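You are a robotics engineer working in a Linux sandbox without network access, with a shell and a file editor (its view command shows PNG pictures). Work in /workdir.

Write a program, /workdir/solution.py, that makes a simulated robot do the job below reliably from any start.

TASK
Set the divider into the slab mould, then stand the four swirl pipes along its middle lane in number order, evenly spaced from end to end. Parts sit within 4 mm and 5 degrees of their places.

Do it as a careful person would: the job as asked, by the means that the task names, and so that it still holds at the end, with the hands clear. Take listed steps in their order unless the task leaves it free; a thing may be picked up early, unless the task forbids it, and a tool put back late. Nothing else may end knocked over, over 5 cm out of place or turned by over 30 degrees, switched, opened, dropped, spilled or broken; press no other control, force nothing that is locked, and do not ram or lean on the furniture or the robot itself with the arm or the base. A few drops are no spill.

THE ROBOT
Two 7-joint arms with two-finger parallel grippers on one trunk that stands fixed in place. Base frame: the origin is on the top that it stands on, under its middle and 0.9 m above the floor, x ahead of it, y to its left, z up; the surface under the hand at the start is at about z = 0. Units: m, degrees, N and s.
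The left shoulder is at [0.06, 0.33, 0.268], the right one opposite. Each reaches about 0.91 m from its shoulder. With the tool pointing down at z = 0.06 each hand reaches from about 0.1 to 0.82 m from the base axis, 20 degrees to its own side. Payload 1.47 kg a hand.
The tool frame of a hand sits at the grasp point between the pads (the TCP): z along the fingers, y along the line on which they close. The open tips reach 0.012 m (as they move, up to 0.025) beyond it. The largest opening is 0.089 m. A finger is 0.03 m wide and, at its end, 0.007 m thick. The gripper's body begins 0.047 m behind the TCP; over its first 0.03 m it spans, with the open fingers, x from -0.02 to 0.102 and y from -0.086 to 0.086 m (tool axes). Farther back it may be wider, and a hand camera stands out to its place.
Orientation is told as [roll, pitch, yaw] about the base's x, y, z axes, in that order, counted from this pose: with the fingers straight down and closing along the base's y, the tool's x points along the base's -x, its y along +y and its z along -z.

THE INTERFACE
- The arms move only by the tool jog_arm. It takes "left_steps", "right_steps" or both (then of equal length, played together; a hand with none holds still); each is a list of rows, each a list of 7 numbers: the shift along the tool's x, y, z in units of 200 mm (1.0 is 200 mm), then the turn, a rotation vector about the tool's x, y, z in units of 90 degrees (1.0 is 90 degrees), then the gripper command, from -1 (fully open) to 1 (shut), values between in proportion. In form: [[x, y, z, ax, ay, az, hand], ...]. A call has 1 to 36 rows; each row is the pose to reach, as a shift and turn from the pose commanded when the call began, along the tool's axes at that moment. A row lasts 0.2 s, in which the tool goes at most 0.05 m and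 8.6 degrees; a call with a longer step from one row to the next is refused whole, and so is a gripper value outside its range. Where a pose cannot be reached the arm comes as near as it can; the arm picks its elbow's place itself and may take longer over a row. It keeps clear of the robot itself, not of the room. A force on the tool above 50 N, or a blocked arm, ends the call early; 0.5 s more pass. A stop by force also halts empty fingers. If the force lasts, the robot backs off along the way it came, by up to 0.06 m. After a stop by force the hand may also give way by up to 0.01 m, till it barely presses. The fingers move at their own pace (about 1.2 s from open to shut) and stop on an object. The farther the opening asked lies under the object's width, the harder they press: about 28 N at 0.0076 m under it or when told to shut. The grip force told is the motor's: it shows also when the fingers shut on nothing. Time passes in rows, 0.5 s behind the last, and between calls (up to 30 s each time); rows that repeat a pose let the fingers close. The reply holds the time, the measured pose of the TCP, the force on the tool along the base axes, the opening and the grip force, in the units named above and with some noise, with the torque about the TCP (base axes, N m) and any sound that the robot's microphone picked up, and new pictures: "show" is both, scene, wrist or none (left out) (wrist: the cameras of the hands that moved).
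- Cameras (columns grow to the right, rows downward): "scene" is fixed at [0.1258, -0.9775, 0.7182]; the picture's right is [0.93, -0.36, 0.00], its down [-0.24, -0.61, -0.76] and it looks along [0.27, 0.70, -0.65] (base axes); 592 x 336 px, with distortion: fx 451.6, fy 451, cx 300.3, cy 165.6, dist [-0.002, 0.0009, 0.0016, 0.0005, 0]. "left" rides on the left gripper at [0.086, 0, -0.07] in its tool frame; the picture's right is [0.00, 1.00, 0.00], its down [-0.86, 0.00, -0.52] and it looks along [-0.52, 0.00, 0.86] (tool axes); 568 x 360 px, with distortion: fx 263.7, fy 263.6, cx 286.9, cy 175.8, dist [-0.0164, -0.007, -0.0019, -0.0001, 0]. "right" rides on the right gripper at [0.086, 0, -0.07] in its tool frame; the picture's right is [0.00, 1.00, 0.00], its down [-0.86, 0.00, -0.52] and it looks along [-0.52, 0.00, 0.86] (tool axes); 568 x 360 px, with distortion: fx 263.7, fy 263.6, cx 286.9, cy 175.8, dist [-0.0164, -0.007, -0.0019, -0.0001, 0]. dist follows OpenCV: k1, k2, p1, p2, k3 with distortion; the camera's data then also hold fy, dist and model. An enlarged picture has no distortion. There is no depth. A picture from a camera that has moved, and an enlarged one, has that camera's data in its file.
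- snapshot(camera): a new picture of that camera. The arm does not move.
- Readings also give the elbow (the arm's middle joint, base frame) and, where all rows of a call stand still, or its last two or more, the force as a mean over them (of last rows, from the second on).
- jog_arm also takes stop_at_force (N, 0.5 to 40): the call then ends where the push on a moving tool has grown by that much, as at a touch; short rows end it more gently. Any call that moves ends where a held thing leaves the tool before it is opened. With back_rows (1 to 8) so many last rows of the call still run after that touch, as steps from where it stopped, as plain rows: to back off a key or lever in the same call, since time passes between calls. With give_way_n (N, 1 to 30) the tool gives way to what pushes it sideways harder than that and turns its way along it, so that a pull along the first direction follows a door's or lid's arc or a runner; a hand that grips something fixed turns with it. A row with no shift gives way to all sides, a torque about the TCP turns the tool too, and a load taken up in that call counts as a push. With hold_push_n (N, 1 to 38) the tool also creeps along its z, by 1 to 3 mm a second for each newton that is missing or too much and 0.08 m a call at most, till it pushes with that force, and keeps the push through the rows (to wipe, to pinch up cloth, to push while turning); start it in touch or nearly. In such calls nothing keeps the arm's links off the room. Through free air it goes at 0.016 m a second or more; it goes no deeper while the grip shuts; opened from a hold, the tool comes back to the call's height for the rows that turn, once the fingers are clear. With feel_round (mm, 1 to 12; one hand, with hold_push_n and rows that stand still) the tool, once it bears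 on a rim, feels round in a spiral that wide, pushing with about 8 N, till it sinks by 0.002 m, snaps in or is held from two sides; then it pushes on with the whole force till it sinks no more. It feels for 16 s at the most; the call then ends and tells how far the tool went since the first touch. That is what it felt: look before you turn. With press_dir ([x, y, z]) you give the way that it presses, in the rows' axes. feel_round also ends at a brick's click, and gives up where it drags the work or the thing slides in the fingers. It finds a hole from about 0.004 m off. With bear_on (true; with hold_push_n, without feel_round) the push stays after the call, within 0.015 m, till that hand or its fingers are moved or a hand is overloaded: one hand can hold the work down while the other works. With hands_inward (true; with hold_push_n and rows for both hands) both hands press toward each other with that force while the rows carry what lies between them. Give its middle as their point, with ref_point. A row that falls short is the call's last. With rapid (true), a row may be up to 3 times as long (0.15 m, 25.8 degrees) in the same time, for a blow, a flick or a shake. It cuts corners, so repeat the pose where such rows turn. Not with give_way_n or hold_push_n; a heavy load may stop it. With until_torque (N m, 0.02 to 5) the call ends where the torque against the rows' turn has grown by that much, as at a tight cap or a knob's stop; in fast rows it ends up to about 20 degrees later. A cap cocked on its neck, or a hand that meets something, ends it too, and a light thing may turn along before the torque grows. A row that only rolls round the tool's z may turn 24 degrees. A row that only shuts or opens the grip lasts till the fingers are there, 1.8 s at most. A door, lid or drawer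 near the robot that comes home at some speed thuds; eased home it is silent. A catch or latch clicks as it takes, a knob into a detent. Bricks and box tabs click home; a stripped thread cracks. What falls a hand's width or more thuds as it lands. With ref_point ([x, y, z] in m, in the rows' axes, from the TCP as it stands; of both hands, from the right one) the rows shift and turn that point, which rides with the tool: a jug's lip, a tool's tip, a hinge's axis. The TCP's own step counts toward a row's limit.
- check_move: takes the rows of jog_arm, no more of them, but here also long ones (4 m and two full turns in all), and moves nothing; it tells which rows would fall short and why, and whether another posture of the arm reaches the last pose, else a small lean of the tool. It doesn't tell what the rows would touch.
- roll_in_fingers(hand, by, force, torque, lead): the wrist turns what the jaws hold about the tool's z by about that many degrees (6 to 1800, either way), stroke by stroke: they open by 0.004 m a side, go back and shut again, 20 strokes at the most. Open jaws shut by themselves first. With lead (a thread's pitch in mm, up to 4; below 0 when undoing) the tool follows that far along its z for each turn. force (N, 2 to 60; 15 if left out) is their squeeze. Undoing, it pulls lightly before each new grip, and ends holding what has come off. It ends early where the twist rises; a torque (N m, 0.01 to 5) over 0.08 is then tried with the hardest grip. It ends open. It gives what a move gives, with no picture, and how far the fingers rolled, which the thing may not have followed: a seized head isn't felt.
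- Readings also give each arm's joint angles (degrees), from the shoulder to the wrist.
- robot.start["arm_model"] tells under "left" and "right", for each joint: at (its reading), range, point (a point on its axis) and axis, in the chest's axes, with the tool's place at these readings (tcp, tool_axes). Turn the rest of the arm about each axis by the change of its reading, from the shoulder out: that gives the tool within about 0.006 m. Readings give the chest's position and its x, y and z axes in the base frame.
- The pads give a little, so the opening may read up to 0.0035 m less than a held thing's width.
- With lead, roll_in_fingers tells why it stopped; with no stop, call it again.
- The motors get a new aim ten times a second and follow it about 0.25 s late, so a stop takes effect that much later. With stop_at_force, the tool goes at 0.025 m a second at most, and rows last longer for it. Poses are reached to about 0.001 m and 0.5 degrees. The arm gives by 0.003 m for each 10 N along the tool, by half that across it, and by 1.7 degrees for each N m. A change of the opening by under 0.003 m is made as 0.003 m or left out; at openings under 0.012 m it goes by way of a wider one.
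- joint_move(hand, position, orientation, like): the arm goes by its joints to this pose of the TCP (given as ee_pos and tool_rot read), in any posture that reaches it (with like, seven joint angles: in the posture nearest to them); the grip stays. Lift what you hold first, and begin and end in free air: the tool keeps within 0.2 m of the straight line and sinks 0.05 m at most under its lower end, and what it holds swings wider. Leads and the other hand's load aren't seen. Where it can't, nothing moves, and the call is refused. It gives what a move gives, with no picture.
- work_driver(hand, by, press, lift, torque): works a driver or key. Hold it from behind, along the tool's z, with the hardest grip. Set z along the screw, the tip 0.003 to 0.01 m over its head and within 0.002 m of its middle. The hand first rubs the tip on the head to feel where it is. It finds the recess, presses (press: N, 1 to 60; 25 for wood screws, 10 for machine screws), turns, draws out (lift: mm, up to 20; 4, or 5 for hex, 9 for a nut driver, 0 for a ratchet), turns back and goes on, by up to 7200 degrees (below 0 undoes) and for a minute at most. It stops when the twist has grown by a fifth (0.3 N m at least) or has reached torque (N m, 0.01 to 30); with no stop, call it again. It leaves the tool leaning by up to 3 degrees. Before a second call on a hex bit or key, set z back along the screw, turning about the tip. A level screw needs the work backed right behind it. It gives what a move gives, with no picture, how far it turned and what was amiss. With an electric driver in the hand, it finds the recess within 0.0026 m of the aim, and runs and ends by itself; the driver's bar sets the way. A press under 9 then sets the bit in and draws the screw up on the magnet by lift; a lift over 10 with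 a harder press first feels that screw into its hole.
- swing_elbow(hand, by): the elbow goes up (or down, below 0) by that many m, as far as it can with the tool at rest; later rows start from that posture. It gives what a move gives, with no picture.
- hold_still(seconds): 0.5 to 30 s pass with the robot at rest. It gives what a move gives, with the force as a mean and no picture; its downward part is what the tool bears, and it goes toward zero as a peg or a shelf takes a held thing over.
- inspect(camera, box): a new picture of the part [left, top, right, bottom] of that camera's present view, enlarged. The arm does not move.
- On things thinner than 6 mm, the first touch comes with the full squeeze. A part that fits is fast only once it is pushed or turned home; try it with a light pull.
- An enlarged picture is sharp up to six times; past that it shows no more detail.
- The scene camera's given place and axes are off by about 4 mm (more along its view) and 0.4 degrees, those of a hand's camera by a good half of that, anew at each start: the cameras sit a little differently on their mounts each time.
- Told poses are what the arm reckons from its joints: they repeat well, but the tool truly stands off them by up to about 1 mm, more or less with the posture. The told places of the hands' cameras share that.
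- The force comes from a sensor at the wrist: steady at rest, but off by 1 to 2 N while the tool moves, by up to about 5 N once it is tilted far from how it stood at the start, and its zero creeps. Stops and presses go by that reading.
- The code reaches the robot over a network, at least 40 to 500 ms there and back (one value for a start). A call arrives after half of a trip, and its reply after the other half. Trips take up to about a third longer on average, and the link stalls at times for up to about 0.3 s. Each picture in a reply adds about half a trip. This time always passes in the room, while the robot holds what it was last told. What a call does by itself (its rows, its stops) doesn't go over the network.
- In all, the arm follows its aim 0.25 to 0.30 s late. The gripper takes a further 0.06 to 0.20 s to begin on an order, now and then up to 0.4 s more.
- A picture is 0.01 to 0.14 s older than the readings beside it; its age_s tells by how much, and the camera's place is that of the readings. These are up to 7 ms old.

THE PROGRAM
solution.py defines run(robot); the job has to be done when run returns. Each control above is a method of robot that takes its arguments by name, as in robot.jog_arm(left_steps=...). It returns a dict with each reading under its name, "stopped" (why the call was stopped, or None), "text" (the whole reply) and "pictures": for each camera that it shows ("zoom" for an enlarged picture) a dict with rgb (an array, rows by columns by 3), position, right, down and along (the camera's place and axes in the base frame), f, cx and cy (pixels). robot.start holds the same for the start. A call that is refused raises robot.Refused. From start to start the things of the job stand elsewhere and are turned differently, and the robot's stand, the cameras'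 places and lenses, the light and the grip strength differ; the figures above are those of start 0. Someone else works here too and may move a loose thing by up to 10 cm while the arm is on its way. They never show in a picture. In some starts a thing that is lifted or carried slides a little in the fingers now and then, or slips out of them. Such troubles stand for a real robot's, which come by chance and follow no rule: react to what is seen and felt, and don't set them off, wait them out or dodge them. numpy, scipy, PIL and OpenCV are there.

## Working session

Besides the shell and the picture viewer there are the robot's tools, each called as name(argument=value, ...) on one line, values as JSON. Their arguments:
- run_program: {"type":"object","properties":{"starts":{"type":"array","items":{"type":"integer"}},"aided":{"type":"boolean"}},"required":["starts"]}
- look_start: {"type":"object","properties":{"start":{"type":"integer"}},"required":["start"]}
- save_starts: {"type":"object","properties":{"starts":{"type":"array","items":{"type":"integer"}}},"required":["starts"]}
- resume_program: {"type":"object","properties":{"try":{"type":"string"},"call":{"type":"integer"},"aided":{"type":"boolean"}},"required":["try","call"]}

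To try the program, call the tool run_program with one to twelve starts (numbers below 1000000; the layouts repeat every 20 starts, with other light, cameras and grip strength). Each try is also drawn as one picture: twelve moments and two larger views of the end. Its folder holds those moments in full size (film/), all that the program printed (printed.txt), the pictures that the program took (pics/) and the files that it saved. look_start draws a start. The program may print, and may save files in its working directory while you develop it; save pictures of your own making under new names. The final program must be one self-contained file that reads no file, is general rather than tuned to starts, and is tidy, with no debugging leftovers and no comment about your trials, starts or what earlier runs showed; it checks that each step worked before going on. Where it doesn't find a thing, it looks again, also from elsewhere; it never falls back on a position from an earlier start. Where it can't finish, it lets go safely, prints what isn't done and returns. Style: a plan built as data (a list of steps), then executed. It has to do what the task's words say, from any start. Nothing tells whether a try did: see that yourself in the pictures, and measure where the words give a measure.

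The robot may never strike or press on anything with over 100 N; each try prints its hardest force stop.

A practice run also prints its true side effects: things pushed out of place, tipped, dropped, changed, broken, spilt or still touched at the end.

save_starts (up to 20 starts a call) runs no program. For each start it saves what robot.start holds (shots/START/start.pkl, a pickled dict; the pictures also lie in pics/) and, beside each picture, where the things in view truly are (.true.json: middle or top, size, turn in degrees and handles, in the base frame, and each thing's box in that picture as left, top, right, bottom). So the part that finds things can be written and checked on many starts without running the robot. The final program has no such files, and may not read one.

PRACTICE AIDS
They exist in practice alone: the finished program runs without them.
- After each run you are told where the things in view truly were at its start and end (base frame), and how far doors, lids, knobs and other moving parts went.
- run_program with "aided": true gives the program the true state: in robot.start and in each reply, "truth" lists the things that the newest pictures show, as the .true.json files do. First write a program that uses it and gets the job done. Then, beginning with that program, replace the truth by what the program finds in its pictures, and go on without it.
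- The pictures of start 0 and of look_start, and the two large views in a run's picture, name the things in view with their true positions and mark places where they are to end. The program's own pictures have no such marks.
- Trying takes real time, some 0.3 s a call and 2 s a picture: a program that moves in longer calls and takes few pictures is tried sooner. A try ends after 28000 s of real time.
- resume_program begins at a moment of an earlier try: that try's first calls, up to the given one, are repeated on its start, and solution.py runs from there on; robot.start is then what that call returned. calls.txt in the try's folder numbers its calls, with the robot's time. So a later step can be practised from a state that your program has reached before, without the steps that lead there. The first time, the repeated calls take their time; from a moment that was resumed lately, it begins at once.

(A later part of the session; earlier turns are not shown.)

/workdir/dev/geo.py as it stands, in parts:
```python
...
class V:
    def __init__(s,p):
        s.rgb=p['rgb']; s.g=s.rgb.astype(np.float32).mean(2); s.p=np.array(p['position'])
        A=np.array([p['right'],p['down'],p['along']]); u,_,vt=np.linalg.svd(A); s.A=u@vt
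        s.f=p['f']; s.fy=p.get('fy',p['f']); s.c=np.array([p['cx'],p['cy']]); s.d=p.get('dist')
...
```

```bash
cd /workdir; cat > dev/p1_geometry.py <<'E'
"""Set the divider into the slab mould and stand the four swirl pipes along its middle lane.

The right hand does the work and its camera does the looking. Every part is found by fitting
its edges to the pictures. Lengths are in metres, angles in degrees, poses are 4 x 4 matrices.
"""
import itertools
from collections import namedtuple

import cv2
import numpy as np
from scipy.ndimage import maximum_filter
from scipy.optimize import linear_sum_assignment
from scipy.spatial.transform import Rotation

# The parts. Each has its origin under its middle, x along its length and z up.
MOULD_INSIDE = (0.1275, 0.0915)         # half length and half width within the liner
MOULD_LINER = (0.1295, 0.0935)
MOULD_OUTSIDE = (0.1405, 0.1045)
MOULD_FLOOR, MOULD_WOOD, MOULD_RIM = 0.011, 0.0725, 0.077
SHEET = 0.003                           # thickness of the divider's walls and end plates
LANE = (0.1225, 0.0255)                 # half length and half width of the middle lane
PLATE_HALF_WIDTH, PLATE_HEIGHT, WALL_HEIGHT = 0.089, 0.100, 0.0845
PIPE_RADIUS, PIPE_BORE, PIPE_LENGTH = 0.021, 0.018, 0.110

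# The hand.
FULL_OPENING = 0.089
CAMERA_AT = np.array([0.086, 0.0, -0.07])
CAMERA_LOOKS = np.array([-0.515, 0.0, 0.857])
FINGERS_DOWN = np.diag([-1.0, 1.0, -1.0, 1.0])

X, Y, Z = np.eye(3)


# ---------------------------------------------------------------- geometry

def shift(x=0.0, y=0.0, z=0.0):
    pose = np.eye(4)
    pose[:3, 3] = x, y, z
    return pose


def turn(axis, degrees):
    pose = np.eye(4)
    pose[:3, :3] = cv2.Rodrigues(np.radians(degrees) * np.asarray(axis, float))[0]
    return pose


def nudge(change):
    """The pose given by a shift and a rotation vector in radians."""
    pose = shift(*change[:3])
    pose[:3, :3] = cv2.Rodrigues(np.asarray(change[3:], float))[0]
    return pose


def inverse(pose):
    return np.linalg.inv(pose)


def carried(pose, points):
    return points @ pose[:3, :3].T + pose[:3, 3]


def unit(vectors):
    return vectors / np.maximum(np.linalg.norm(vectors, axis=-1, keepdims=True), 1e-12)


def wrapped(degrees, about=0.0):
    return (degrees - about + 180.0) % 360.0 - 180.0 + about


def heading(pose):
    """How far a roughly upright pose is turned about the vertical."""
    return np.degrees(np.arctan2(pose[1, 0] - pose[0, 1], pose[0, 0] + pose[1, 1]))


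def lean(pose):
    return np.degrees(np.arccos(np.clip(pose[2, 2], -1.0, 1.0)))


def apart(first, second):
    """The distance and the angle between two poses."""
    change = inverse(first) @ second
    return np.linalg.norm(change[:3, 3]), np.degrees(Rotation.from_matrix(change[:3, :3]).magnitude())


def tool_pose(position, yaw, pitch=0.0):
    """Fingers down at a heading; a positive pitch brings the camera's view toward the vertical."""
    return shift(*position) @ turn(Z, yaw) @ turn(Y, pitch) @ FINGERS_DOWN


def boxes_hide(boxes, eye, points):
    """Which points lie behind one of the boxes (low corner, high corner), seen from the eye."""
    rays = np.where(np.abs(points - eye) < 1e-9, 1e-9, points - eye)
    hidden = np.zeros(len(points), bool)
    for low, high in boxes:
        near, far = (low + 0.0003 - eye) / rays, (high - 0.0003 - eye) / rays
        enters, leaves = np.minimum(near, far).max(1), np.maximum(near, far).min(1)
        hidden |= (enters < leaves) & (enters < 1.0) & (leaves > 0.0)
    return hidden


def mirrored(low, high, axis):
    """A box and its mirror image along an axis."""
    low, high, flip = np.array(low), np.array(high), 1.0 - 2.0 * axis
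    return [(low, high), (np.minimum(low * flip, high * flip), np.maximum(low * flip, high * flip))]


def fingertip(opening):
    """How far the fingertips reach beyond the grasp point."""
    return 0.025 - 0.013 * (opening / FULL_OPENING) ** 2


def finger_boxes(opening):
    half, tip = opening / 2, fingertip(opening)
    return (mirrored([-0.016, half, tip - 0.025], [0.016, half + 0.009, tip], Y)
            + mirrored([-0.017, half, tip - 0.045], [0.017, half + 0.018, tip - 0.025], Y)
            + mirrored([-0.020, half, -0.080], [0.020, half + 0.042, tip - 0.045], Y))


# ---------------------------------------------------------------- the parts

BRIGHTNESS, BLUE, WOOD = range(3)
CHANNELS = np.array([[1 / 3, 1 / 3, 1 / 3], [0.0, 0.0, 1.0], [1.0, 0.0, -1.0]], np.float32)

# Points on edges, the edges' directions, the side on which the channel is higher (zero: either).
Edges = namedtuple("Edges", "points tangents higher channel")


def joined(pieces):
    return Edges(*map(np.concatenate, zip(*pieces)))


def line(start, end, higher=0 * X, channel=BRIGHTNESS):
    start, end = np.array(start), np.array(end)
    count = int(np.linalg.norm(end - start) / 0.004)
    points = start + np.outer((np.arange(count) + 0.5) / count, end - start)
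    return Edges(points, np.tile(unit(end - start), (count, 1)), np.tile(higher, (count, 1)),
                 np.full(count, channel))


def rectangle(half, z, outward, channel):
    """The sides of a level rectangle, short of its corners."""
    a, b = half
    return joined([side for s in (-1, 1) for side in (
        line([0.008 - a, s * b, z], [a - 0.008, s * b, z], outward * s * Y, channel),
        line([s * a, 0.008 - b, z], [s * a, b - 0.008, z], outward * s * X, channel))])


def circle(radius, z, outward=0.0, angles=np.arange(0.0, 360.0, 7.5)):
    spokes = np.outer(np.cos(np.radians(angles)), X) + np.outer(np.sin(np.radians(angles)), Y)
    return Edges(radius * spokes + z * Z, np.cross(Z, spokes), outward * spokes,
                 np.full(len(angles), BRIGHTNESS))


class Part:
    """A thing at a pose; the subclasses give its shape in its own frame."""
    boxes = []

    def __init__(self, pose):
        self.pose = pose

    @property
    def middle(self):
        return carried(self.pose, self.height / 2 * Z)

    def hides(self, eye, points):
        back = inverse(self.pose)
        return boxes_hide(self.boxes, carried(back, eye), carried(back, points))

    def cloud(self):
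        """Points that fill the part, for keeping clear of it."""
        grids = [np.meshgrid(*(np.linspace(a, b, int((b - a) / 0.008) + 2) for a, b in zip(*box)))
                 for box in self.boxes]
        return carried(self.pose, np.vstack([np.reshape(grid, (3, -1)).T for grid in grids]))


class Mould(Part):
    height, reach = MOULD_RIM, 0.175
    boxes = (mirrored([MOULD_INSIDE[0], -MOULD_OUTSIDE[1], 0], [*MOULD_OUTSIDE, MOULD_WOOD], X)
             + mirrored([-MOULD_OUTSIDE[0], MOULD_INSIDE[1], 0], [*MOULD_OUTSIDE, MOULD_WOOD], Y))
    outline = joined([rectangle(MOULD_INSIDE, MOULD_RIM, 1, BRIGHTNESS),
                      rectangle(MOULD_LINER, MOULD_RIM, -1, BLUE),
                      rectangle(MOULD_OUTSIDE, MOULD_WOOD, -1, WOOD)])

    def edges(self, eye):
        return self.outline


class Divider(Part):
    height, reach = PLATE_HEIGHT, 0.155
    boxes = (mirrored([LANE[0], -PLATE_HALF_WIDTH, 0], [LANE[0] + SHEET, PLATE_HALF_WIDTH, PLATE_HEIGHT], X)
             + mirrored([-LANE[0], LANE[1], 0], [LANE[0], LANE[1] + SHEET, WALL_HEIGHT], Y))
    outline = joined([edge for s in (-1, 1) for out, side in ((0.0, s), (SHEET, -s)) for edge in (
        line([s * (LANE[0] + out), -0.085, PLATE_HEIGHT], [s * (LANE[0] + out), 0.085, PLATE_HEIGHT], side * X),
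        line([-0.116, s * (LANE[1] + out), WALL_HEIGHT], [0.116, s * (LANE[1] + out), WALL_HEIGHT], side * Y))])
    feet = joined([edge for s in (-1, 1) for edge in (
        line([s * LANE[0], -0.022, 0], [s * LANE[0], 0.022, 0]),
        line([-0.116, s * LANE[1], 0], [0.116, s * LANE[1], 0]))])

    def edges(self, eye):
        """The top edges, and when the divider is lifted also the middle lane's lower edges."""
        return joined([self.outline, self.feet]) if self.pose[2, 3] > 0.03 else self.outline


class Pipe(Part):
    height, reach = PIPE_LENGTH, 0.06
    outline = joined([circle(PIPE_RADIUS, PIPE_LENGTH), circle(PIPE_BORE, PIPE_LENGTH)])
    number = None

    def edges(self, eye):
        """The two flanks, and at each end the whole rim or the arc that faces the eye."""
        facing = np.degrees(np.arctan2(eye[1], eye[0]))
        spread = np.degrees(np.arccos(PIPE_RADIUS / max(np.hypot(*eye[:2]), PIPE_RADIUS)))
        pieces = []
        if spread > 30:
            for foot in circle(PIPE_RADIUS, 0.0, angles=[facing - spread, facing + spread]).points:
                pieces.append(line(foot + 0.004 * Z, foot + (PIPE_LENGTH - 0.004) * Z))
        for z, in_view in ((0.0, eye[2] < 0.0), (PIPE_LENGTH, eye[2] > PIPE_LENGTH)):
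            if in_view:
                pieces += [circle(PIPE_RADIUS, z), circle(PIPE_BORE, z)]
            elif spread > 30:
                pieces.append(circle(PIPE_RADIUS, z, angles=facing + np.arange(7.5 - spread, spread, 7.5)))
        return joined(pieces)

    def hides(self, eye, points):
        back = inverse(self.pose)
        eye, rays = carried(back, eye), (points - eye) @ back[:3, :3].T + 1e-9
        ends = np.sort((np.array([0.0005, PIPE_LENGTH - 0.0005]) - eye[2]) / rays[:, 2:], axis=1)
        first, last = np.maximum(ends[:, 0], 0.0), np.minimum(ends[:, 1], 1.0)
        nearest = np.clip(-(rays[:, :2] @ eye[:2]) / (rays[:, :2] ** 2).sum(1), first, last)
        miss = np.linalg.norm(eye[:2] + nearest[:, None] * rays[:, :2], axis=1)
        return (first < last) & (miss < PIPE_RADIUS - 0.0005)

    def cloud(self):
        rings = [circle(PIPE_RADIUS, z, angles=np.arange(0, 360, 15)).points
                 for z in np.linspace(0, PIPE_LENGTH, 14)]
        return carried(self.pose, np.vstack(rings))


E
cat > dev/p2_vision.py <<'E'
# ---------------------------------------------------------------- seeing

class View:
    """A picture of the hand camera. `mount` is the correction of the camera's told place."""

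    def __init__(self, picture, tool, opening, mount):
        self.tool, self.opening, self.mount = tool, opening, mount
        self.told = shift(*picture["position"])
        self.told[:3, :3] = Rotation.from_matrix(
            np.column_stack([picture["right"], picture["down"], picture["along"]])).as_matrix()
        self.f = picture["f"]
        self.centre = np.array([picture["cx"], picture["cy"]]) - 0.5
        self.size = np.array(picture["rgb"].shape[1::-1])
        light = np.log(cv2.GaussianBlur(picture["rgb"].astype(np.float32), (0, 0), 0.9) + 12.0)
        self.channels = np.ascontiguousarray(light @ CHANNELS.T)

    @property
    def eye(self):
        return carried(self.told, self.mount[:3])

    def project(self, points, change=0.0):
        """The points' pixels and the pixels per metre there."""
        seen = carried(inverse(self.told @ nudge(self.mount + change)), points)
        scale = self.f / np.maximum(seen[..., 2], 0.005)
        return seen[..., :2] * scale[..., None] + self.centre, scale

    def sample(self, pixels):
        pixels = np.clip(pixels, -10, 2000).astype(np.float32)
        return cv2.remap(self.channels, pixels, None, cv2.INTER_LINEAR, borderMode=cv2.BORDER_REPLICATE)

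    def shows(self, points, things=()):
        """Which points are in the picture and behind neither the fingers nor one of the things."""
        pixels = self.project(points)[0]
        shown = ((pixels > 3) & (pixels < self.size - 4)).all(1)
        back = inverse(self.tool)
        fingers = [(low - 0.001, high + 0.002) for low, high in finger_boxes(self.opening)]
        shown[shown] = ~boxes_hide(fingers, carried(back, self.eye), carried(back, points[shown]))
        for thing in things:
            shown[shown] = ~thing.hides(self.eye, points[shown])
        return shown


Match = namedtuple("Match", "view points normals pixels found")
EDGE_CONTRAST = 0.008


def match_edges(part, view, reach, others):
    """Looks across each visible edge of the part, up to `reach` away, for that edge in the picture."""
    edges = part.edges(carried(inverse(part.pose), view.eye))
    shown = view.shows(carried(part.pose, edges.points), [part, *others])
    if shown.sum() < 3:
        return None
    points, tangents, higher, channel = (field[shown] for field in edges)
    pixels, scale = view.project(carried(part.pose, points))
    along = unit(view.project(carried(part.pose, points + 1e-4 * tangents))[0] - pixels)
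    normals = along[:, ::-1] * [-1, 1]
    sense = np.sign(((view.project(carried(part.pose, points + 1e-4 * higher))[0] - pixels) * normals).sum(1))

    steps = np.linspace(-1.0, 1.0, 41)
    span = np.maximum(reach * scale, 2.5)
    probes = pixels[:, None] + (span[:, None] * steps)[..., None] * normals[:, None]
    slope = sum(side * view.sample(probes + side * normals[:, None] + aside * along[:, None])
                for side in (-1, 1) for aside in (-2, 0, 2)) / 6
    rows = np.arange(len(points))
    slope = slope[rows, :, channel]
    slope = np.where(sense[:, None] == 0, np.abs(slope), slope * sense[:, None])
    before, here, after = slope[:, :-2], slope[:, 1:-1], slope[:, 2:]
    peaks = (here >= before) & (here > after) & (here > EDGE_CONTRAST)
    best = (peaks * np.sqrt(np.abs(here)) * np.exp(-steps[1:-1] ** 2)).argmax(1)
    before, here, after = before[rows, best], here[rows, best], after[rows, best]
    between = np.clip((after - before) / np.maximum(2 * (2 * here - before - after), 1e-9), -0.5, 0.5)
    offsets = span * (steps[best + 1] + between * (steps[1] - steps[0]))
    return Match(view, points, normals, pixels + offsets[:, None] * normals, peaks[rows, best])


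def misses(match, pose, change=0.0):
    """How far, in metres, the edges at this pose lie from the matched ones, and the size of a pixel."""
    pixels, scale = match.view.project(carried(pose, match.points), change)
    return ((pixels - match.pixels) * match.normals).sum(1) / scale, 1 / scale


def freedom(shifts, turns):
    return np.r_[shifts, np.radians(turns)]


ON_A_SURFACE = freedom([0.02, 0.02, 0.0003], [0.05, 0.05, 10])
MOUNT_PLAY = freedom([0.0015] * 3, [0.2] * 3)


def fit(part, views, others=(), play=ON_A_SURFACE, frame=None, reach=0.008):
    """Moves the part until its edges lie on those in the views, and returns the share that do.

    `play` says how far it may plausibly shift and turn about the axes of `frame` (else its own).
    """
    frame = part.pose if frame is None else frame
    within, change = inverse(frame) @ part.pose, np.zeros(6)
    for span in np.geomspace(reach, 0.0012, 5):
        matches = [m for m in (match_edges(part, view, span, others) for view in views) if m]
        if not matches:
            return 0.0
        change = solve(lambda c: [misses(m, frame @ nudge(c) @ within) for m in matches],
                       matches, change, play, span)
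        part.pose = frame @ nudge(change) @ within
    miss, pixel = np.hstack([misses(m, part.pose) for m in matches])
    agree = np.hstack([m.found for m in matches]) & (np.abs(miss) < np.maximum(0.0005, 0.8 * pixel))
    return agree.sum() / max(len(agree), 30)


def solve(errors, matches, values, play, span):
    """Robust Gauss-Newton steps; a picture counts as no more than a dozen independent readings."""
    trust = np.hstack([m.found * min(1.0, 12 / len(m.found)) for m in matches]) / 0.0003 ** 2
    for _ in range(3):
        miss, pixel = np.hstack(errors(values))
        slopes = np.column_stack([(np.hstack(errors(values + step))[0] - miss) / 1e-5
                                  for step in 1e-5 * np.eye(len(values))])
        weights = trust / (1 + (miss / np.maximum(span / 2, 0.7 * pixel)) ** 2) ** 2
        values = values - np.linalg.solve((slopes.T * weights) @ slopes + np.diag(play ** -2.0),
                                          slopes.T @ (weights * miss) + values / play ** 2)
    return values


def calibrate(sightings, mount, things):
    """Corrects the camera's mount so that all views of each part agree: (part, views) pairs."""
    play = np.hstack([MOUNT_PLAY] + [ON_A_SURFACE] * len(sightings))
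    values = np.r_[mount, np.zeros(6 * len(sightings))]
    frames = [part.pose for part, _ in sightings]
    for span in (0.006, 0.004, 0.003, 0.002, 0.0012):
        pairs = [(k, match_edges(part, view, span, [t for t in things if t is not part]))
                 for k, (part, views) in enumerate(sightings) for view in views]
        pairs = [(k, m) for k, m in pairs if m]
        values = solve(lambda v: [misses(m, frames[k] @ nudge(v[6 * k + 6:6 * k + 12]), v[:6] - mount)
                                  for k, m in pairs], [m for _, m in pairs], values, play, span)
        mount[:] = values[:6]
        for k, (part, _) in enumerate(sightings):
            part.pose = frames[k] @ nudge(values[6 * k + 6:6 * k + 12])


def edge_map(views, xs, ys, z, things=()):
    """The edges that the views agree on at one height, as complex numbers of doubled direction."""
    grid = np.stack([*np.meshgrid(xs, ys), np.full((len(ys), len(xs)), z)], -1)
    total, count = 0j, 0.0
    for view in views:
        shown = view.shows(grid.reshape(-1, 3), things).reshape(grid.shape[:2])
        down, across = np.gradient(view.sample(view.project(grid)[0])[..., BRIGHTNESS])
        slope = across + 1j * down
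        total = total + shown * slope ** 2 / (np.abs(slope) ** 2 + 0.04 ** 2)
        count = count + shown
    both = (total / np.maximum(count, min(len(views), 2))).astype(np.complex64)
    both = both.view(np.float32).reshape(*both.shape, 2)
    return cv2.GaussianBlur(both, (0, 0), 0.8) - cv2.GaussianBlur(both, (0, 0), 5.0)


def likely_poses(outline, floor, yaws, views, area, count, things=()):
    """Slides a level outline over the area (left, right, low, high) and lists where it fits best."""
    cell = 0.002
    xs, ys = np.arange(area[0], area[1], cell), np.arange(area[2], area[3], cell)
    heights = np.round(outline.points[:, 2], 4)
    maps = {z: edge_map(views, xs, ys, floor + z, things) for z in set(heights)}
    half = int(np.hypot(*outline.points[:, :2].T).max() / cell) + 2
    scores = np.zeros((len(yaws), len(ys), len(xs)), np.float32)
    for score, yaw in zip(scores, yaws):
        cells = np.round(carried(turn(Z, yaw), outline.points) / cell).astype(int) + half
        doubled = -(carried(turn(Z, yaw), outline.tangents) @ [1, 1j, 0]) ** 2
        for z, (k, component) in itertools.product(maps, enumerate((doubled.real, doubled.imag))):
            kernel = np.zeros((2 * half + 1,) * 2, np.float32)
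            np.add.at(kernel, (cells[heights == z, 1], cells[heights == z, 0]), component[heights == z])
            score += cv2.filter2D(np.ascontiguousarray(maps[z][..., k]), -1, kernel,
                                  borderType=cv2.BORDER_CONSTANT)
    best = scores.max(0)
    rows, columns = np.nonzero((best == maximum_filter(best, 11)) & (best > 0))
    return [shift(xs[columns[k]], ys[rows[k]], floor) @ turn(Z, yaws[scores[:, rows[k], columns[k]].argmax()])
            for k in np.argsort(-best[rows, columns])[:count]]


E
cat > dev/p3_arm.py <<'E'
# ---------------------------------------------------------------- the hand

class Setback(Exception):
    """A step did not work out as it should; it may be tried again."""


class Dropped(Setback):
    """The thing that was carried has left the fingers."""


class Hand:
    """Moves one hand to poses in the base frame, and takes pictures with its camera."""
    MID_YAW = 150.0                     # the heading in the middle of the wrist's range

    def __init__(self, robot, side):
        self.robot, self.side = robot, side
        self.command = -1.0
        self.holding = False
        self.mount = np.zeros(6)
        self.lens = robot.start["pictures"][side]
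        self.note(robot.start)

    def note(self, reply):
        self.pose = shift(*reply[self.side + "_ee_pos"])
        self.pose[:3, :3] = Rotation.from_euler("xyz", reply[self.side + "_tool_rot"], degrees=True).as_matrix()
        self.pose = self.pose @ FINGERS_DOWN
        self.opening = reply[self.side + "_grip_width"]
        self.torque = np.array(reply[self.side + "_torque"])
        self.elbow = np.array(reply[self.side + "_elbow"])
        if self.holding and (self.opening < 0.03 or "left the tool" in (reply["stopped"] or "")):
            self.holding = False
            raise Dropped("it slipped out of the fingers")
        return reply["stopped"]

    @property
    def position(self):
        return self.pose[:3, 3]

    @property
    def yaw(self):
        return wrapped(heading(self.pose @ FINGERS_DOWN), self.MID_YAW)

    def path(self, start, goal, step):
        """Poses along the straight way, eased at both ends; the wrist turns within its range."""
        yaws = [wrapped(heading(pose @ FINGERS_DOWN), self.MID_YAW) for pose in (start, goal)]
        tilts = [(turn(Z, -yaw) @ pose)[:3, :3] for yaw, pose in zip(yaws, (start, goal))]
        tilting = Rotation.from_matrix(tilts[0].T @ tilts[1]).as_rotvec(degrees=True)
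        way = goal[:3, 3] - start[:3, 3]
        rows = max(np.linalg.norm(way) / step, (abs(yaws[1] - yaws[0]) + np.linalg.norm(tilting)) / 8.0)
        speeds = np.r_[0.5, np.ones(int(rows)), 0.5] if rows > 1 else np.ones(1)
        poses = []
        for share in np.cumsum(speeds) / speeds.sum():
            pose = shift(*(start[:3, 3] + share * way)) @ turn(Z, yaws[0] + share * (yaws[1] - yaws[0]))
            pose[:3, :3] = pose[:3, :3] @ tilts[0] @ turn(tilting, share)[:3, :3]
            poses.append(pose)
        return poses

    def rows(self, poses, start):
        changes = [inverse(start) @ pose for pose in poses]
        return {self.side + "_steps": [
            [*map(float, c[:3, 3] / 0.2), *map(float, Rotation.from_matrix(c[:3, :3]).as_rotvec() / (np.pi / 2)),
             self.command] for c in changes]}

    def play(self, poses, **options):
        """Runs through the poses and returns why the arm stopped early, if it did."""
        start = self.pose
        for first in range(0, len(poses), 20):
            stopped = self.note(self.robot.jog_arm(**self.rows(poses[first:first + 20], start), **options))
            if stopped:
                return stopped
            start = self.pose
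        return None

    def move(self, goal, step=0.035):
        """Goes to a pose through free air."""
        stopped = self.play(self.path(self.pose, goal, step))
        if stopped:
            raise Setback(stopped)

    def settle(self, goal):
        """Goes to a pose and corrects what is left over."""
        for _ in range(3):
            self.move(goal)
            distance, angle = apart(self.pose, goal)
            if distance < 0.0006 and angle < 0.4:
                return
        if distance > 0.003 or angle > 2.0:
            raise Setback("the arm does not reach its pose")

    def feel(self, goal, force):
        """Goes slowly toward a pose; True if it touched something on the way."""
        return self.play(self.path(self.pose, goal, 0.02), stop_at_force=force) is not None

    def set_opening(self, opening):
        self.holding = False
        command = float(np.clip(1 - 2 * opening / FULL_OPENING, -1, 1))
        if command != self.command:
            self.command = command
            self.play([self.pose] * 2)

    def look(self, around=None):
        """A picture of the whole view, or one enlarged to the given points."""
        size = np.array(self.lens["rgb"].shape[1::-1])
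        middle, half = size / 2, size / 2
        if around is not None:
            seen = carried(inverse(self.pose), around) - CAMERA_AT
            depth = np.maximum(seen @ CAMERA_LOOKS, 0.005)
            pixels = (np.column_stack([seen @ Y, seen @ np.cross(CAMERA_LOOKS, Y)]) / depth[:, None]
                      * self.lens["f"] + [self.lens["cx"], self.lens["cy"]])
            low, high = np.clip(pixels.min(0) - 8, 0, size), np.clip(pixels.max(0) + 8, 0, size)
            half = size / 2 * max(((high - low) / size).max(), 0.2)
            middle = np.clip((low + high) / 2, half, size - half)
        box = [int(round(edge)) for edge in np.r_[middle - half, middle + half]]
        picture = self.robot.inspect(camera=self.side, box=box)["pictures"]["zoom"]
        return View(picture, self.pose, self.opening, self.mount)


def viewpoint(eye, yaw, pitch=0.0):
    """The tool pose that has the camera at `eye`."""
    return tool_pose(eye, yaw, pitch) @ shift(*-CAMERA_AT)


E
cat > dev/rec.py <<'E'


class _Rec:
    def __init__(s, robot):
        s._r = robot; s.start = robot.start; s.Refused = robot.Refused; s.log = []
    def __getattr__(s, name):
        def call(**k):
            r = getattr(s._r, name)(**k); s.log.append((name, k, r)); return r
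        return call
_run = run
def run(robot):
    import pickle, traceback
    rec = _Rec(robot)
    try:
        _run(rec)
    except Exception:
        traceback.print_exc(); print(traceback.format_exc()[-900:])
    pickle.dump((robot.start, rec.log), open('log.pkl', 'wb'))
E
cat > dev/collect.py <<'E'
def run(robot):
    left, hand = Hand(robot, "left"), Hand(robot, "right")
    left.MID_YAW = 0
    left.move(tool_pose([0.35, 0.25, 0.40], 0))
    T = robot.start['truth']
    D = np.array([t for t in T if t['name'] == 'mould divider'][0]['centre']); M = np.array([t for t in T if t['name'] == 'slab mould'][0]['centre'])
    P = [np.array(t['centre']) for t in T if t['name'] == 'swirl pipe']
    def go(p):
        hand.move(p); print(np.round(apart(hand.pose, p), 4), hand.elbow[2], end='; ')
    for eye in ([0.40, -0.60, 0.46], [0.48, -0.36, 0.46]):
        go(viewpoint(eye, 90, 22)); hand.look()
    for yaw in (90, 180, 270):
        d = carried(turn(Z, yaw), X)
        go(viewpoint([*(M - 0.07 * d)[:2], 0.34], yaw, 12)); hand.look(Mould(shift(*M[:2]) @ turn(Z, 90)).cloud())
    for yaw in (270, 180, 90):
        d = carried(turn(Z, yaw), X)
        go(viewpoint([*(D - 0.07 * d)[:2], 0.34], yaw, 12)); hand.look(Divider(shift(*D[:2]) @ turn(Z, 90)).cloud())
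    C = np.mean(P, 0)
    for yaw in (0, 90, 180, 270):
        d = carried(turn(Z, yaw), X)
        go(viewpoint([*(C - 0.20 * d)[:2], 0.29], yaw, 0)); hand.look()
        for p in P: hand.look(Pipe(shift(*p[:2])).cloud())
E
cat dev/p1_geometry.py dev/p2_vision.py dev/p3_arm.py dev/collect.py dev/rec.py > solution.py; python3 -c "import solution"
```

```text
(no output)
```

run_program(starts=[2,6,8,9,11,19], aided=true)

```text
start 2: the program ran to its end; ended at 45 s after 41 calls; force stops 0; side effects: none; picture: runs/008_start2/film.png
truly, at the start (base frame, m): mould divider middle [0.472, -0.565, 0.05], turned -90.0 degrees; swirl pipe middle [0.419, -0.369, 0.055], turned -112.0 degrees; swirl pipe middle [0.487, -0.362, 0.055], turned -93.0 degrees; swirl pipe middle [0.55, -0.246, 0.055], turned -114.0 degrees; swirl pipe middle [0.619, -0.388, 0.055], turned -81.0 degrees; spray head middle [0.215, -0.165, 0.149], slid to -0.0 (shut 0.0, open 0.007); silicone spatula middle [0.383, 0.092, 0.108], turned 130.0 degrees; lye jug middle [0.41, -0.228, 0.068], turned 110.0 degrees; alcohol spray middle [0.215, -0.165, 0.067], turned -90.0 degrees; slab mould middle [0.265, -0.45, 0.039], turned -90.0 degrees; mixing bowl middle [0.355, 0.146, 0.076], turned -41.0 degrees; bamboo swirl stick middle [0.26, -0.665, 0.004], turned -2.0 degrees; white work mat middle [0.475, 0.155, 0.001], turned -91.0 degrees
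truly, at the end (base frame, m): mould divider middle [0.472, -0.565, 0.05], turned -90.0 degrees; swirl pipe middle [0.419, -0.369, 0.055], turned -112.0 degrees; swirl pipe middle [0.487, -0.362, 0.055], turned -93.0 degrees; swirl pipe middle [0.55, -0.246, 0.055], turned -114.0 degrees; swirl pipe middle [0.619, -0.388, 0.055], turned -81.0 degrees; lye jug middle [0.41, -0.228, 0.068], turned 110.0 degrees; jar lid middle [0.65, -0.235, 0.007], turned -90.0 degrees; dial middle [0.735, -0.245, 0.048], turned to 0.0 degrees (shut 0.0, open 355.0); kitchen timer middle [0.735, -0.245, 0.017], turned -80.0 degrees; spray head middle [0.215, -0.165, 0.149], slid to -0.0 (shut 0.0, open 0.007); silicone spatula middle [0.383, 0.092, 0.108], turned 130.0 degrees; alcohol spray middle [0.215, -0.165, 0.067], turned -90.0 degrees; mixing bowl middle [0.355, 0.146, 0.076], turned -41.0 degrees; slab mould middle [0.265, -0.45, 0.039], turned -90.0 degrees; white work mat middle [0.475, 0.155, 0.001], turned -91.0 degrees; mould lid middle [0.678, -0.585, 0.016], turned -90.0 degrees
truly, parts that move: spray head slides from 0 (shut) to 7 (open) mm: -0 at the start, -0 to -0 on the way, -0 at the end; dial turns from 0 (shut) to 355 (open) degrees: 0 at the start, 0 to 0 on the way, 0 at the end
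[0.0004 0.1414] 0.5559; [0.0009 0.1   ] 0.5619; [0.0008 0.2236] 0.4739; [2.000e-04 2.042e-01] 0.43; [0.0005 0.3573] 0.4151; [0.0009 0.4202] 0.4872; [0.0003 0.2415] 0.5482; [0.0007 0.4896] 0.563; [0.0012 0.3466] 0.557; [0.0016 0.4121] 0.559; [0.001  0.1414] 0.5251; [0.0008 0.3162] 0.5608;

start 6: the program ran to its end; ended at 58 s after 41 calls; force stops 0; side effects: none; picture: runs/008_start6/film.png
truly, at the start (base frame, m): mould divider middle [0.522, -0.565, 0.05], turned -90.0 degrees; swirl pipe middle [0.468, -0.382, 0.055], turned -105.0 degrees; swirl pipe middle [0.537, -0.362, 0.055], turned -93.0 degrees; swirl pipe middle [0.612, -0.298, 0.055], turned -97.0 degrees; swirl pipe middle [0.704, -0.38, 0.055], turned 129.0 degrees; spray head middle [0.265, -0.165, 0.149], slid to -0.0 (shut 0.0, open 0.007); silicone spatula middle [0.433, 0.092, 0.108], turned 130.0 degrees; alcohol spray middle [0.265, -0.165, 0.067], turned -90.0 degrees; lye jug middle [0.46, -0.228, 0.068], turned 110.0 degrees; mixing bowl middle [0.405, 0.146, 0.076], turned -41.0 degrees; slab mould middle [0.315, -0.45, 0.039], turned -90.0 degrees; white work mat middle [0.524, 0.155, 0.001], turned -90.0 degrees; bamboo swirl stick middle [0.31, -0.665, 0.004], turned -2.0 degrees
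truly, at the end (base frame, m): mould divider middle [0.522, -0.565, 0.05], turned -90.0 degrees; swirl pipe middle [0.468, -0.382, 0.055], turned -105.0 degrees; swirl pipe middle [0.537, -0.362, 0.055], turned -93.0 degrees; swirl pipe middle [0.612, -0.298, 0.055], turned -97.0 degrees; swirl pipe middle [0.704, -0.38, 0.055], turned 129.0 degrees; lye jug middle [0.46, -0.228, 0.068], turned 110.0 degrees; jar lid middle [0.7, -0.235, 0.007], turned -90.0 degrees; dial middle [0.785, -0.245, 0.048], turned to 0.0 degrees (shut 0.0, open 355.0); kitchen timer middle [0.785, -0.245, 0.017], turned -80.0 degrees; spray head middle [0.265, -0.165, 0.149], slid to -0.0 (shut 0.0, open 0.007); silicone spatula middle [0.433, 0.092, 0.108], turned 130.0 degrees; mixing bowl middle [0.405, 0.146, 0.076], turned -41.0 degrees; alcohol spray middle [0.265, -0.165, 0.067], turned -90.0 degrees; slab mould middle [0.315, -0.45, 0.039], turned -90.0 degrees; mould lid middle [0.728, -0.585, 0.016], turned -90.0 degrees; white work mat middle [0.524, 0.155, 0.001], turned -90.0 degrees
truly, parts that move: spray head slides from 0 (shut) to 7 (open) mm: -0 at the start, -0 to -0 on the way, -0 at the end; dial turns from 0 (shut) to 355 (open) degrees: 0 at the start, 0 to 0 on the way, 0 at the end
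[0.0004 0.2   ] 0.5551; [0.0006 0.15  ] 0.5611; [0.0011 0.4043] 0.51; [0.0004 0.3162] 0.4899; [0.0002 0.1849] 0.4959; [5.000e-04 5.099e-01] 0.5218; [4.e-04 5.e-01] 0.5199; [0.0003 0.2236] 0.4289; [0.0012 0.245 ] 0.3479; [0.0006 0.374 ] 0.418; [0.0018 0.5389] 0.417; [0.0013 0.3001] 0.4959;

start 8: the program ran to its end; ended at 53 s after 41 calls; force stops 0; side effects: none; picture: runs/008_start8/film.png
truly, at the start (base frame, m): mould divider middle [0.472, -0.565, 0.05], turned -90.0 degrees; swirl pipe middle [0.42, -0.355, 0.055], turned -97.0 degrees; swirl pipe middle [0.487, -0.398, 0.055], turned -87.0 degrees; swirl pipe middle [0.547, -0.294, 0.055], turned -55.0 degrees; swirl pipe middle [0.663, -0.361, 0.055], turned 25.0 degrees; spray head middle [0.215, -0.165, 0.149], slid to -0.0 (shut 0.0, open 0.007); silicone spatula middle [0.383, 0.092, 0.108], turned 130.0 degrees; alcohol spray middle [0.215, -0.165, 0.067], turned -90.0 degrees; mixing bowl middle [0.355, 0.146, 0.076], turned -41.0 degrees; slab mould middle [0.265, -0.45, 0.039], turned -90.0 degrees; lye jug middle [0.41, -0.228, 0.068], turned 110.0 degrees; bamboo swirl stick middle [0.26, -0.665, 0.004], turned -2.0 degrees; white work mat middle [0.475, 0.155, 0.001], turned -91.0 degrees
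truly, at the end (base frame, m): mould divider middle [0.472, -0.565, 0.05], turned -90.0 degrees; swirl pipe middle [0.42, -0.355, 0.055], turned -97.0 degrees; swirl pipe middle [0.487, -0.398, 0.055], turned -87.0 degrees; swirl pipe middle [0.547, -0.294, 0.055], turned -55.0 degrees; swirl pipe middle [0.663, -0.361, 0.055], turned 25.0 degrees; lye jug middle [0.41, -0.228, 0.068], turned 110.0 degrees; jar lid middle [0.65, -0.235, 0.007], turned -90.0 degrees; dial middle [0.735, -0.245, 0.048], turned to 0.0 degrees (shut 0.0, open 355.0); kitchen timer middle [0.735, -0.245, 0.017], turned -80.0 degrees; spray head middle [0.215, -0.165, 0.149], slid to -0.0 (shut 0.0, open 0.007); silicone spatula middle [0.383, 0.092, 0.108], turned 130.0 degrees; mixing bowl middle [0.355, 0.146, 0.076], turned -41.0 degrees; alcohol spray middle [0.215, -0.165, 0.067], turned -90.0 degrees; slab mould middle [0.265, -0.45, 0.039], turned -90.0 degrees; white work mat middle [0.475, 0.155, 0.001], turned -91.0 degrees; cup of gold colourant middle [0.362, 0.473, 0.029], turned -90.0 degrees
truly, parts that move: spray head slides from 0 (shut) to 7 (open) mm: -0 at the start, -0 to -0 on the way, -0 at the end; dial turns from 0 (shut) to 355 (open) degrees: 0 at the start, 0 to 0 on the way, 0 at the end
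[0.0006 0.2236] 0.5569; [0.0015 0.274 ] 0.5631; [0.0006 0.3122] 0.477; [0.0008 0.2857] 0.427; [0.0004 0.3109] 0.4071; [0.0021 0.5834] 0.4799; [0.0005 0.2613] 0.5451; [0.001  0.4473] 0.5631; [0.0012 0.3317] 0.5599; [0.0012 0.3162] 0.5568; [0.0009 0.245 ] 0.5189; [0.0009 0.2999] 0.559;

start 9: the program ran to its end; ended at 51 s after 41 calls; force stops 0; side effects: none; picture: runs/008_start9/film.png
truly, at the start (base frame, m): mould divider middle [0.472, -0.565, 0.05], turned -90.0 degrees; swirl pipe middle [0.419, -0.349, 0.055], turned -96.0 degrees; swirl pipe middle [0.486, -0.394, 0.055], turned -93.0 degrees; swirl pipe middle [0.555, -0.336, 0.055], turned -67.0 degrees; swirl pipe middle [0.653, -0.362, 0.055], turned 52.0 degrees; silicone spatula middle [0.383, 0.092, 0.108], turned 130.0 degrees; mixing bowl middle [0.355, 0.146, 0.076], turned -41.0 degrees; lye jug middle [0.41, -0.228, 0.068], turned 110.0 degrees; spray head middle [0.215, -0.165, 0.149], slid to -0.0 (shut 0.0, open 0.007); white work mat middle [0.474, 0.155, 0.001], turned -90.0 degrees; slab mould middle [0.265, -0.45, 0.039], turned -90.0 degrees; fragrance jar middle [0.622, 0.19, 0.046], turned -78.0 degrees; alcohol spray middle [0.215, -0.165, 0.067], turned -90.0 degrees; jar lid middle [0.65, -0.235, 0.007], turned -90.0 degrees; bamboo swirl stick middle [0.26, -0.665, 0.004], turned -2.0 degrees; dial middle [0.735, -0.245, 0.048], turned to 0.0 degrees (shut 0.0, open 355.0)
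truly, at the end (base frame, m): mould divider middle [0.472, -0.565, 0.05], turned -90.0 degrees; swirl pipe middle [0.419, -0.349, 0.055], turned -96.0 degrees; swirl pipe middle [0.486, -0.394, 0.055], turned -93.0 degrees; swirl pipe middle [0.555, -0.336, 0.055], turned -67.0 degrees; swirl pipe middle [0.653, -0.362, 0.055], turned 52.0 degrees; lye jug middle [0.41, -0.228, 0.068], turned 110.0 degrees; jar lid middle [0.65, -0.235, 0.007], turned -90.0 degrees; dial middle [0.735, -0.245, 0.048], turned to 0.0 degrees (shut 0.0, open 355.0); kitchen timer middle [0.735, -0.245, 0.017], turned -80.0 degrees; spray head middle [0.215, -0.165, 0.149], slid to -0.0 (shut 0.0, open 0.007); silicone spatula middle [0.383, 0.092, 0.108], turned 130.0 degrees; mixing bowl middle [0.355, 0.146, 0.076], turned -41.0 degrees; alcohol spray middle [0.215, -0.165, 0.067], turned -90.0 degrees; slab mould middle [0.265, -0.45, 0.039], turned -90.0 degrees; white work mat middle [0.474, 0.155, 0.001], turned -90.0 degrees; mould lid middle [0.678, -0.585, 0.016], turned -90.0 degrees
truly, parts that move: spray head slides from 0 (shut) to 7 (open) mm: -0 at the start, -0 to -0 on the way, -0 at the end; dial turns from 0 (shut) to 355 (open) degrees: 0 at the start, 0 to 0 on the way, 0 at the end
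[0.0003 0.2121] 0.552; [0.0009 0.1414] 0.5571; [0.0013 0.442 ] 0.4691; [0.0005 0.2236] 0.4411; [0.0006 0.3213] 0.4408; [0.0017 0.5721] 0.519; [0.0004 0.2   ] 0.5571; [0.0006 0.4418] 0.5639; [0.0009 0.4243] 0.5601; [0.0004 0.3001] 0.556; [0.0005 0.1   ] 0.5191; [0.0015 0.4126] 0.5591;

start 11: the program ran to its end; ended at 53 s after 41 calls; force stops 0; side effects: none; picture: runs/008_start11/film.png
truly, at the start (base frame, m): mould divider middle [0.522, -0.615, 0.05], turned -90.0 degrees; swirl pipe middle [0.348, -0.298, 0.055], turned -73.0 degrees; swirl pipe middle [0.463, -0.439, 0.055], turned -92.0 degrees; swirl pipe middle [0.625, -0.432, 0.055], turned -80.0 degrees; swirl pipe middle [0.615, -0.258, 0.055], turned 133.0 degrees; silicone spatula middle [0.433, 0.042, 0.108], turned 130.0 degrees; spray head middle [0.265, -0.215, 0.149], slid to -0.0 (shut 0.0, open 0.007); slab mould middle [0.315, -0.5, 0.039], turned -90.0 degrees; mixing bowl middle [0.405, 0.096, 0.076], turned -41.0 degrees; alcohol spray middle [0.265, -0.215, 0.067], turned -90.0 degrees; lye jug middle [0.46, -0.278, 0.068], turned 110.0 degrees; bamboo swirl stick middle [0.31, -0.715, 0.004], turned -2.0 degrees; white work mat middle [0.525, 0.105, 0.001], turned -91.0 degrees; fragrance jar middle [0.672, 0.14, 0.046], turned -78.0 degrees
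truly, at the end (base frame, m): mould divider middle [0.522, -0.615, 0.05], turned -90.0 degrees; swirl pipe middle [0.348, -0.298, 0.055], turned -73.0 degrees; swirl pipe middle [0.463, -0.439, 0.055], turned -92.0 degrees; swirl pipe middle [0.625, -0.432, 0.055], turned -80.0 degrees; swirl pipe middle [0.615, -0.258, 0.055], turned 133.0 degrees; lye jug middle [0.46, -0.278, 0.068], turned 110.0 degrees; spray head middle [0.265, -0.215, 0.149], slid to -0.0 (shut 0.0, open 0.007); jar lid middle [0.7, -0.285, 0.007], turned -90.0 degrees; alcohol spray middle [0.265, -0.215, 0.067], turned -90.0 degrees; silicone spatula middle [0.433, 0.042, 0.108], turned 130.0 degrees; dial middle [0.785, -0.295, 0.048], turned to 0.0 degrees (shut 0.0, open 355.0); kitchen timer middle [0.785, -0.295, 0.017], turned -80.0 degrees; mixing bowl middle [0.405, 0.096, 0.076], turned -41.0 degrees; slab mould middle [0.315, -0.5, 0.039], turned -90.0 degrees; gold-taped pouring jug middle [0.28, 0.436, 0.058], turned -12.0 degrees; white work mat middle [0.525, 0.105, 0.001], turned -91.0 degrees
truly, parts that move: spray head slides from 0 (shut) to 7 (open) mm: -0 at the start, -0 to -0 on the way, -0 at the end; dial turns from 0 (shut) to 355 (open) degrees: 0 at the start, 0 to 0 on the way, 0 at the end
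[0.0006 0.2451] 0.5561; [0.0009 0.1414] 0.5621; [0.0013 0.4399] 0.5262; [0.0007 0.1608] 0.5079; [0.0006 0.2415] 0.511; [0.0012 0.3573] 0.502; [0.0005 0.2857] 0.502; [0.0007 0.4472] 0.4191; [0.0015 0.3316] 0.3122; [0.0011 0.4472] 0.4151; [0.0009 0.4694] 0.4351; [0.0008 0.3466] 0.5038;

start 19: the program ran to its end; ended at 42 s after 41 calls; force stops 0; side effects: none; picture: runs/008_start19/film.png
truly, at the start (base frame, m): mould divider middle [0.472, -0.565, 0.05], turned -90.0 degrees; swirl pipe middle [0.3, -0.245, 0.055], turned -63.0 degrees; swirl pipe middle [0.434, -0.372, 0.055], turned -79.0 degrees; swirl pipe middle [0.522, -0.396, 0.055], turned -108.0 degrees; swirl pipe middle [0.578, -0.28, 0.055], turned -1.0 degrees; silicone spatula middle [0.383, 0.092, 0.108], turned 130.0 degrees; slab mould middle [0.265, -0.45, 0.039], turned -90.0 degrees; mixing bowl middle [0.355, 0.146, 0.076], turned -41.0 degrees; lye jug middle [0.41, -0.228, 0.068], turned 110.0 degrees; spray head middle [0.215, -0.165, 0.149], slid to -0.0 (shut 0.0, open 0.007); white work mat middle [0.475, 0.155, 0.001], turned -91.0 degrees; bamboo swirl stick middle [0.26, -0.665, 0.004], turned -2.0 degrees; fragrance jar middle [0.622, 0.19, 0.046], turned -78.0 degrees; alcohol spray middle [0.215, -0.165, 0.067], turned -90.0 degrees; mould lid middle [0.678, -0.585, 0.016], turned -90.0 degrees; jar lid middle [0.65, -0.235, 0.007], turned -90.0 degrees
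truly, at the end (base frame, m): mould divider middle [0.472, -0.565, 0.05], turned -90.0 degrees; swirl pipe middle [0.3, -0.245, 0.055], turned -63.0 degrees; swirl pipe middle [0.434, -0.372, 0.055], turned -79.0 degrees; swirl pipe middle [0.522, -0.396, 0.055], turned -108.0 degrees; swirl pipe middle [0.578, -0.28, 0.055], turned -1.0 degrees; lye jug middle [0.41, -0.228, 0.068], turned 110.0 degrees; jar lid middle [0.65, -0.235, 0.007], turned -90.0 degrees; alcohol spray middle [0.215, -0.165, 0.067], turned -90.0 degrees; dial middle [0.735, -0.245, 0.048], turned to 0.0 degrees (shut 0.0, open 355.0); silicone spatula middle [0.383, 0.092, 0.108], turned 130.0 degrees; kitchen timer middle [0.735, -0.245, 0.017], turned -80.0 degrees; mixing bowl middle [0.355, 0.146, 0.076], turned -41.0 degrees; slab mould middle [0.265, -0.45, 0.039], turned -90.0 degrees; white work mat middle [0.475, 0.155, 0.001], turned -91.0 degrees
truly, parts that move: spray head slides from 0 (shut) to 7 (open) mm: -0 at the start, -0 to -0 on the way, -0 at the end; dial turns from 0 (shut) to 355 (open) degrees: 0 at the start, 0 to 0 on the way, 0 at the end
[0.0004 0.2   ] 0.5499; [0.001  0.2449] 0.549; [0.0024 0.6598] 0.4641; [3.000e-04 3.162e-01] 0.445; [0.001  0.5071] 0.453; [0.0007 0.1849] 0.534; [0.0009 0.1414] 0.5599; [0.0005 0.2042] 0.564; [0.0006 0.2999] 0.5311; [0.0012 0.4121] 0.566; [0.0006 0.5385] 0.5501; [0.001  0.4242] 0.5663;
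```

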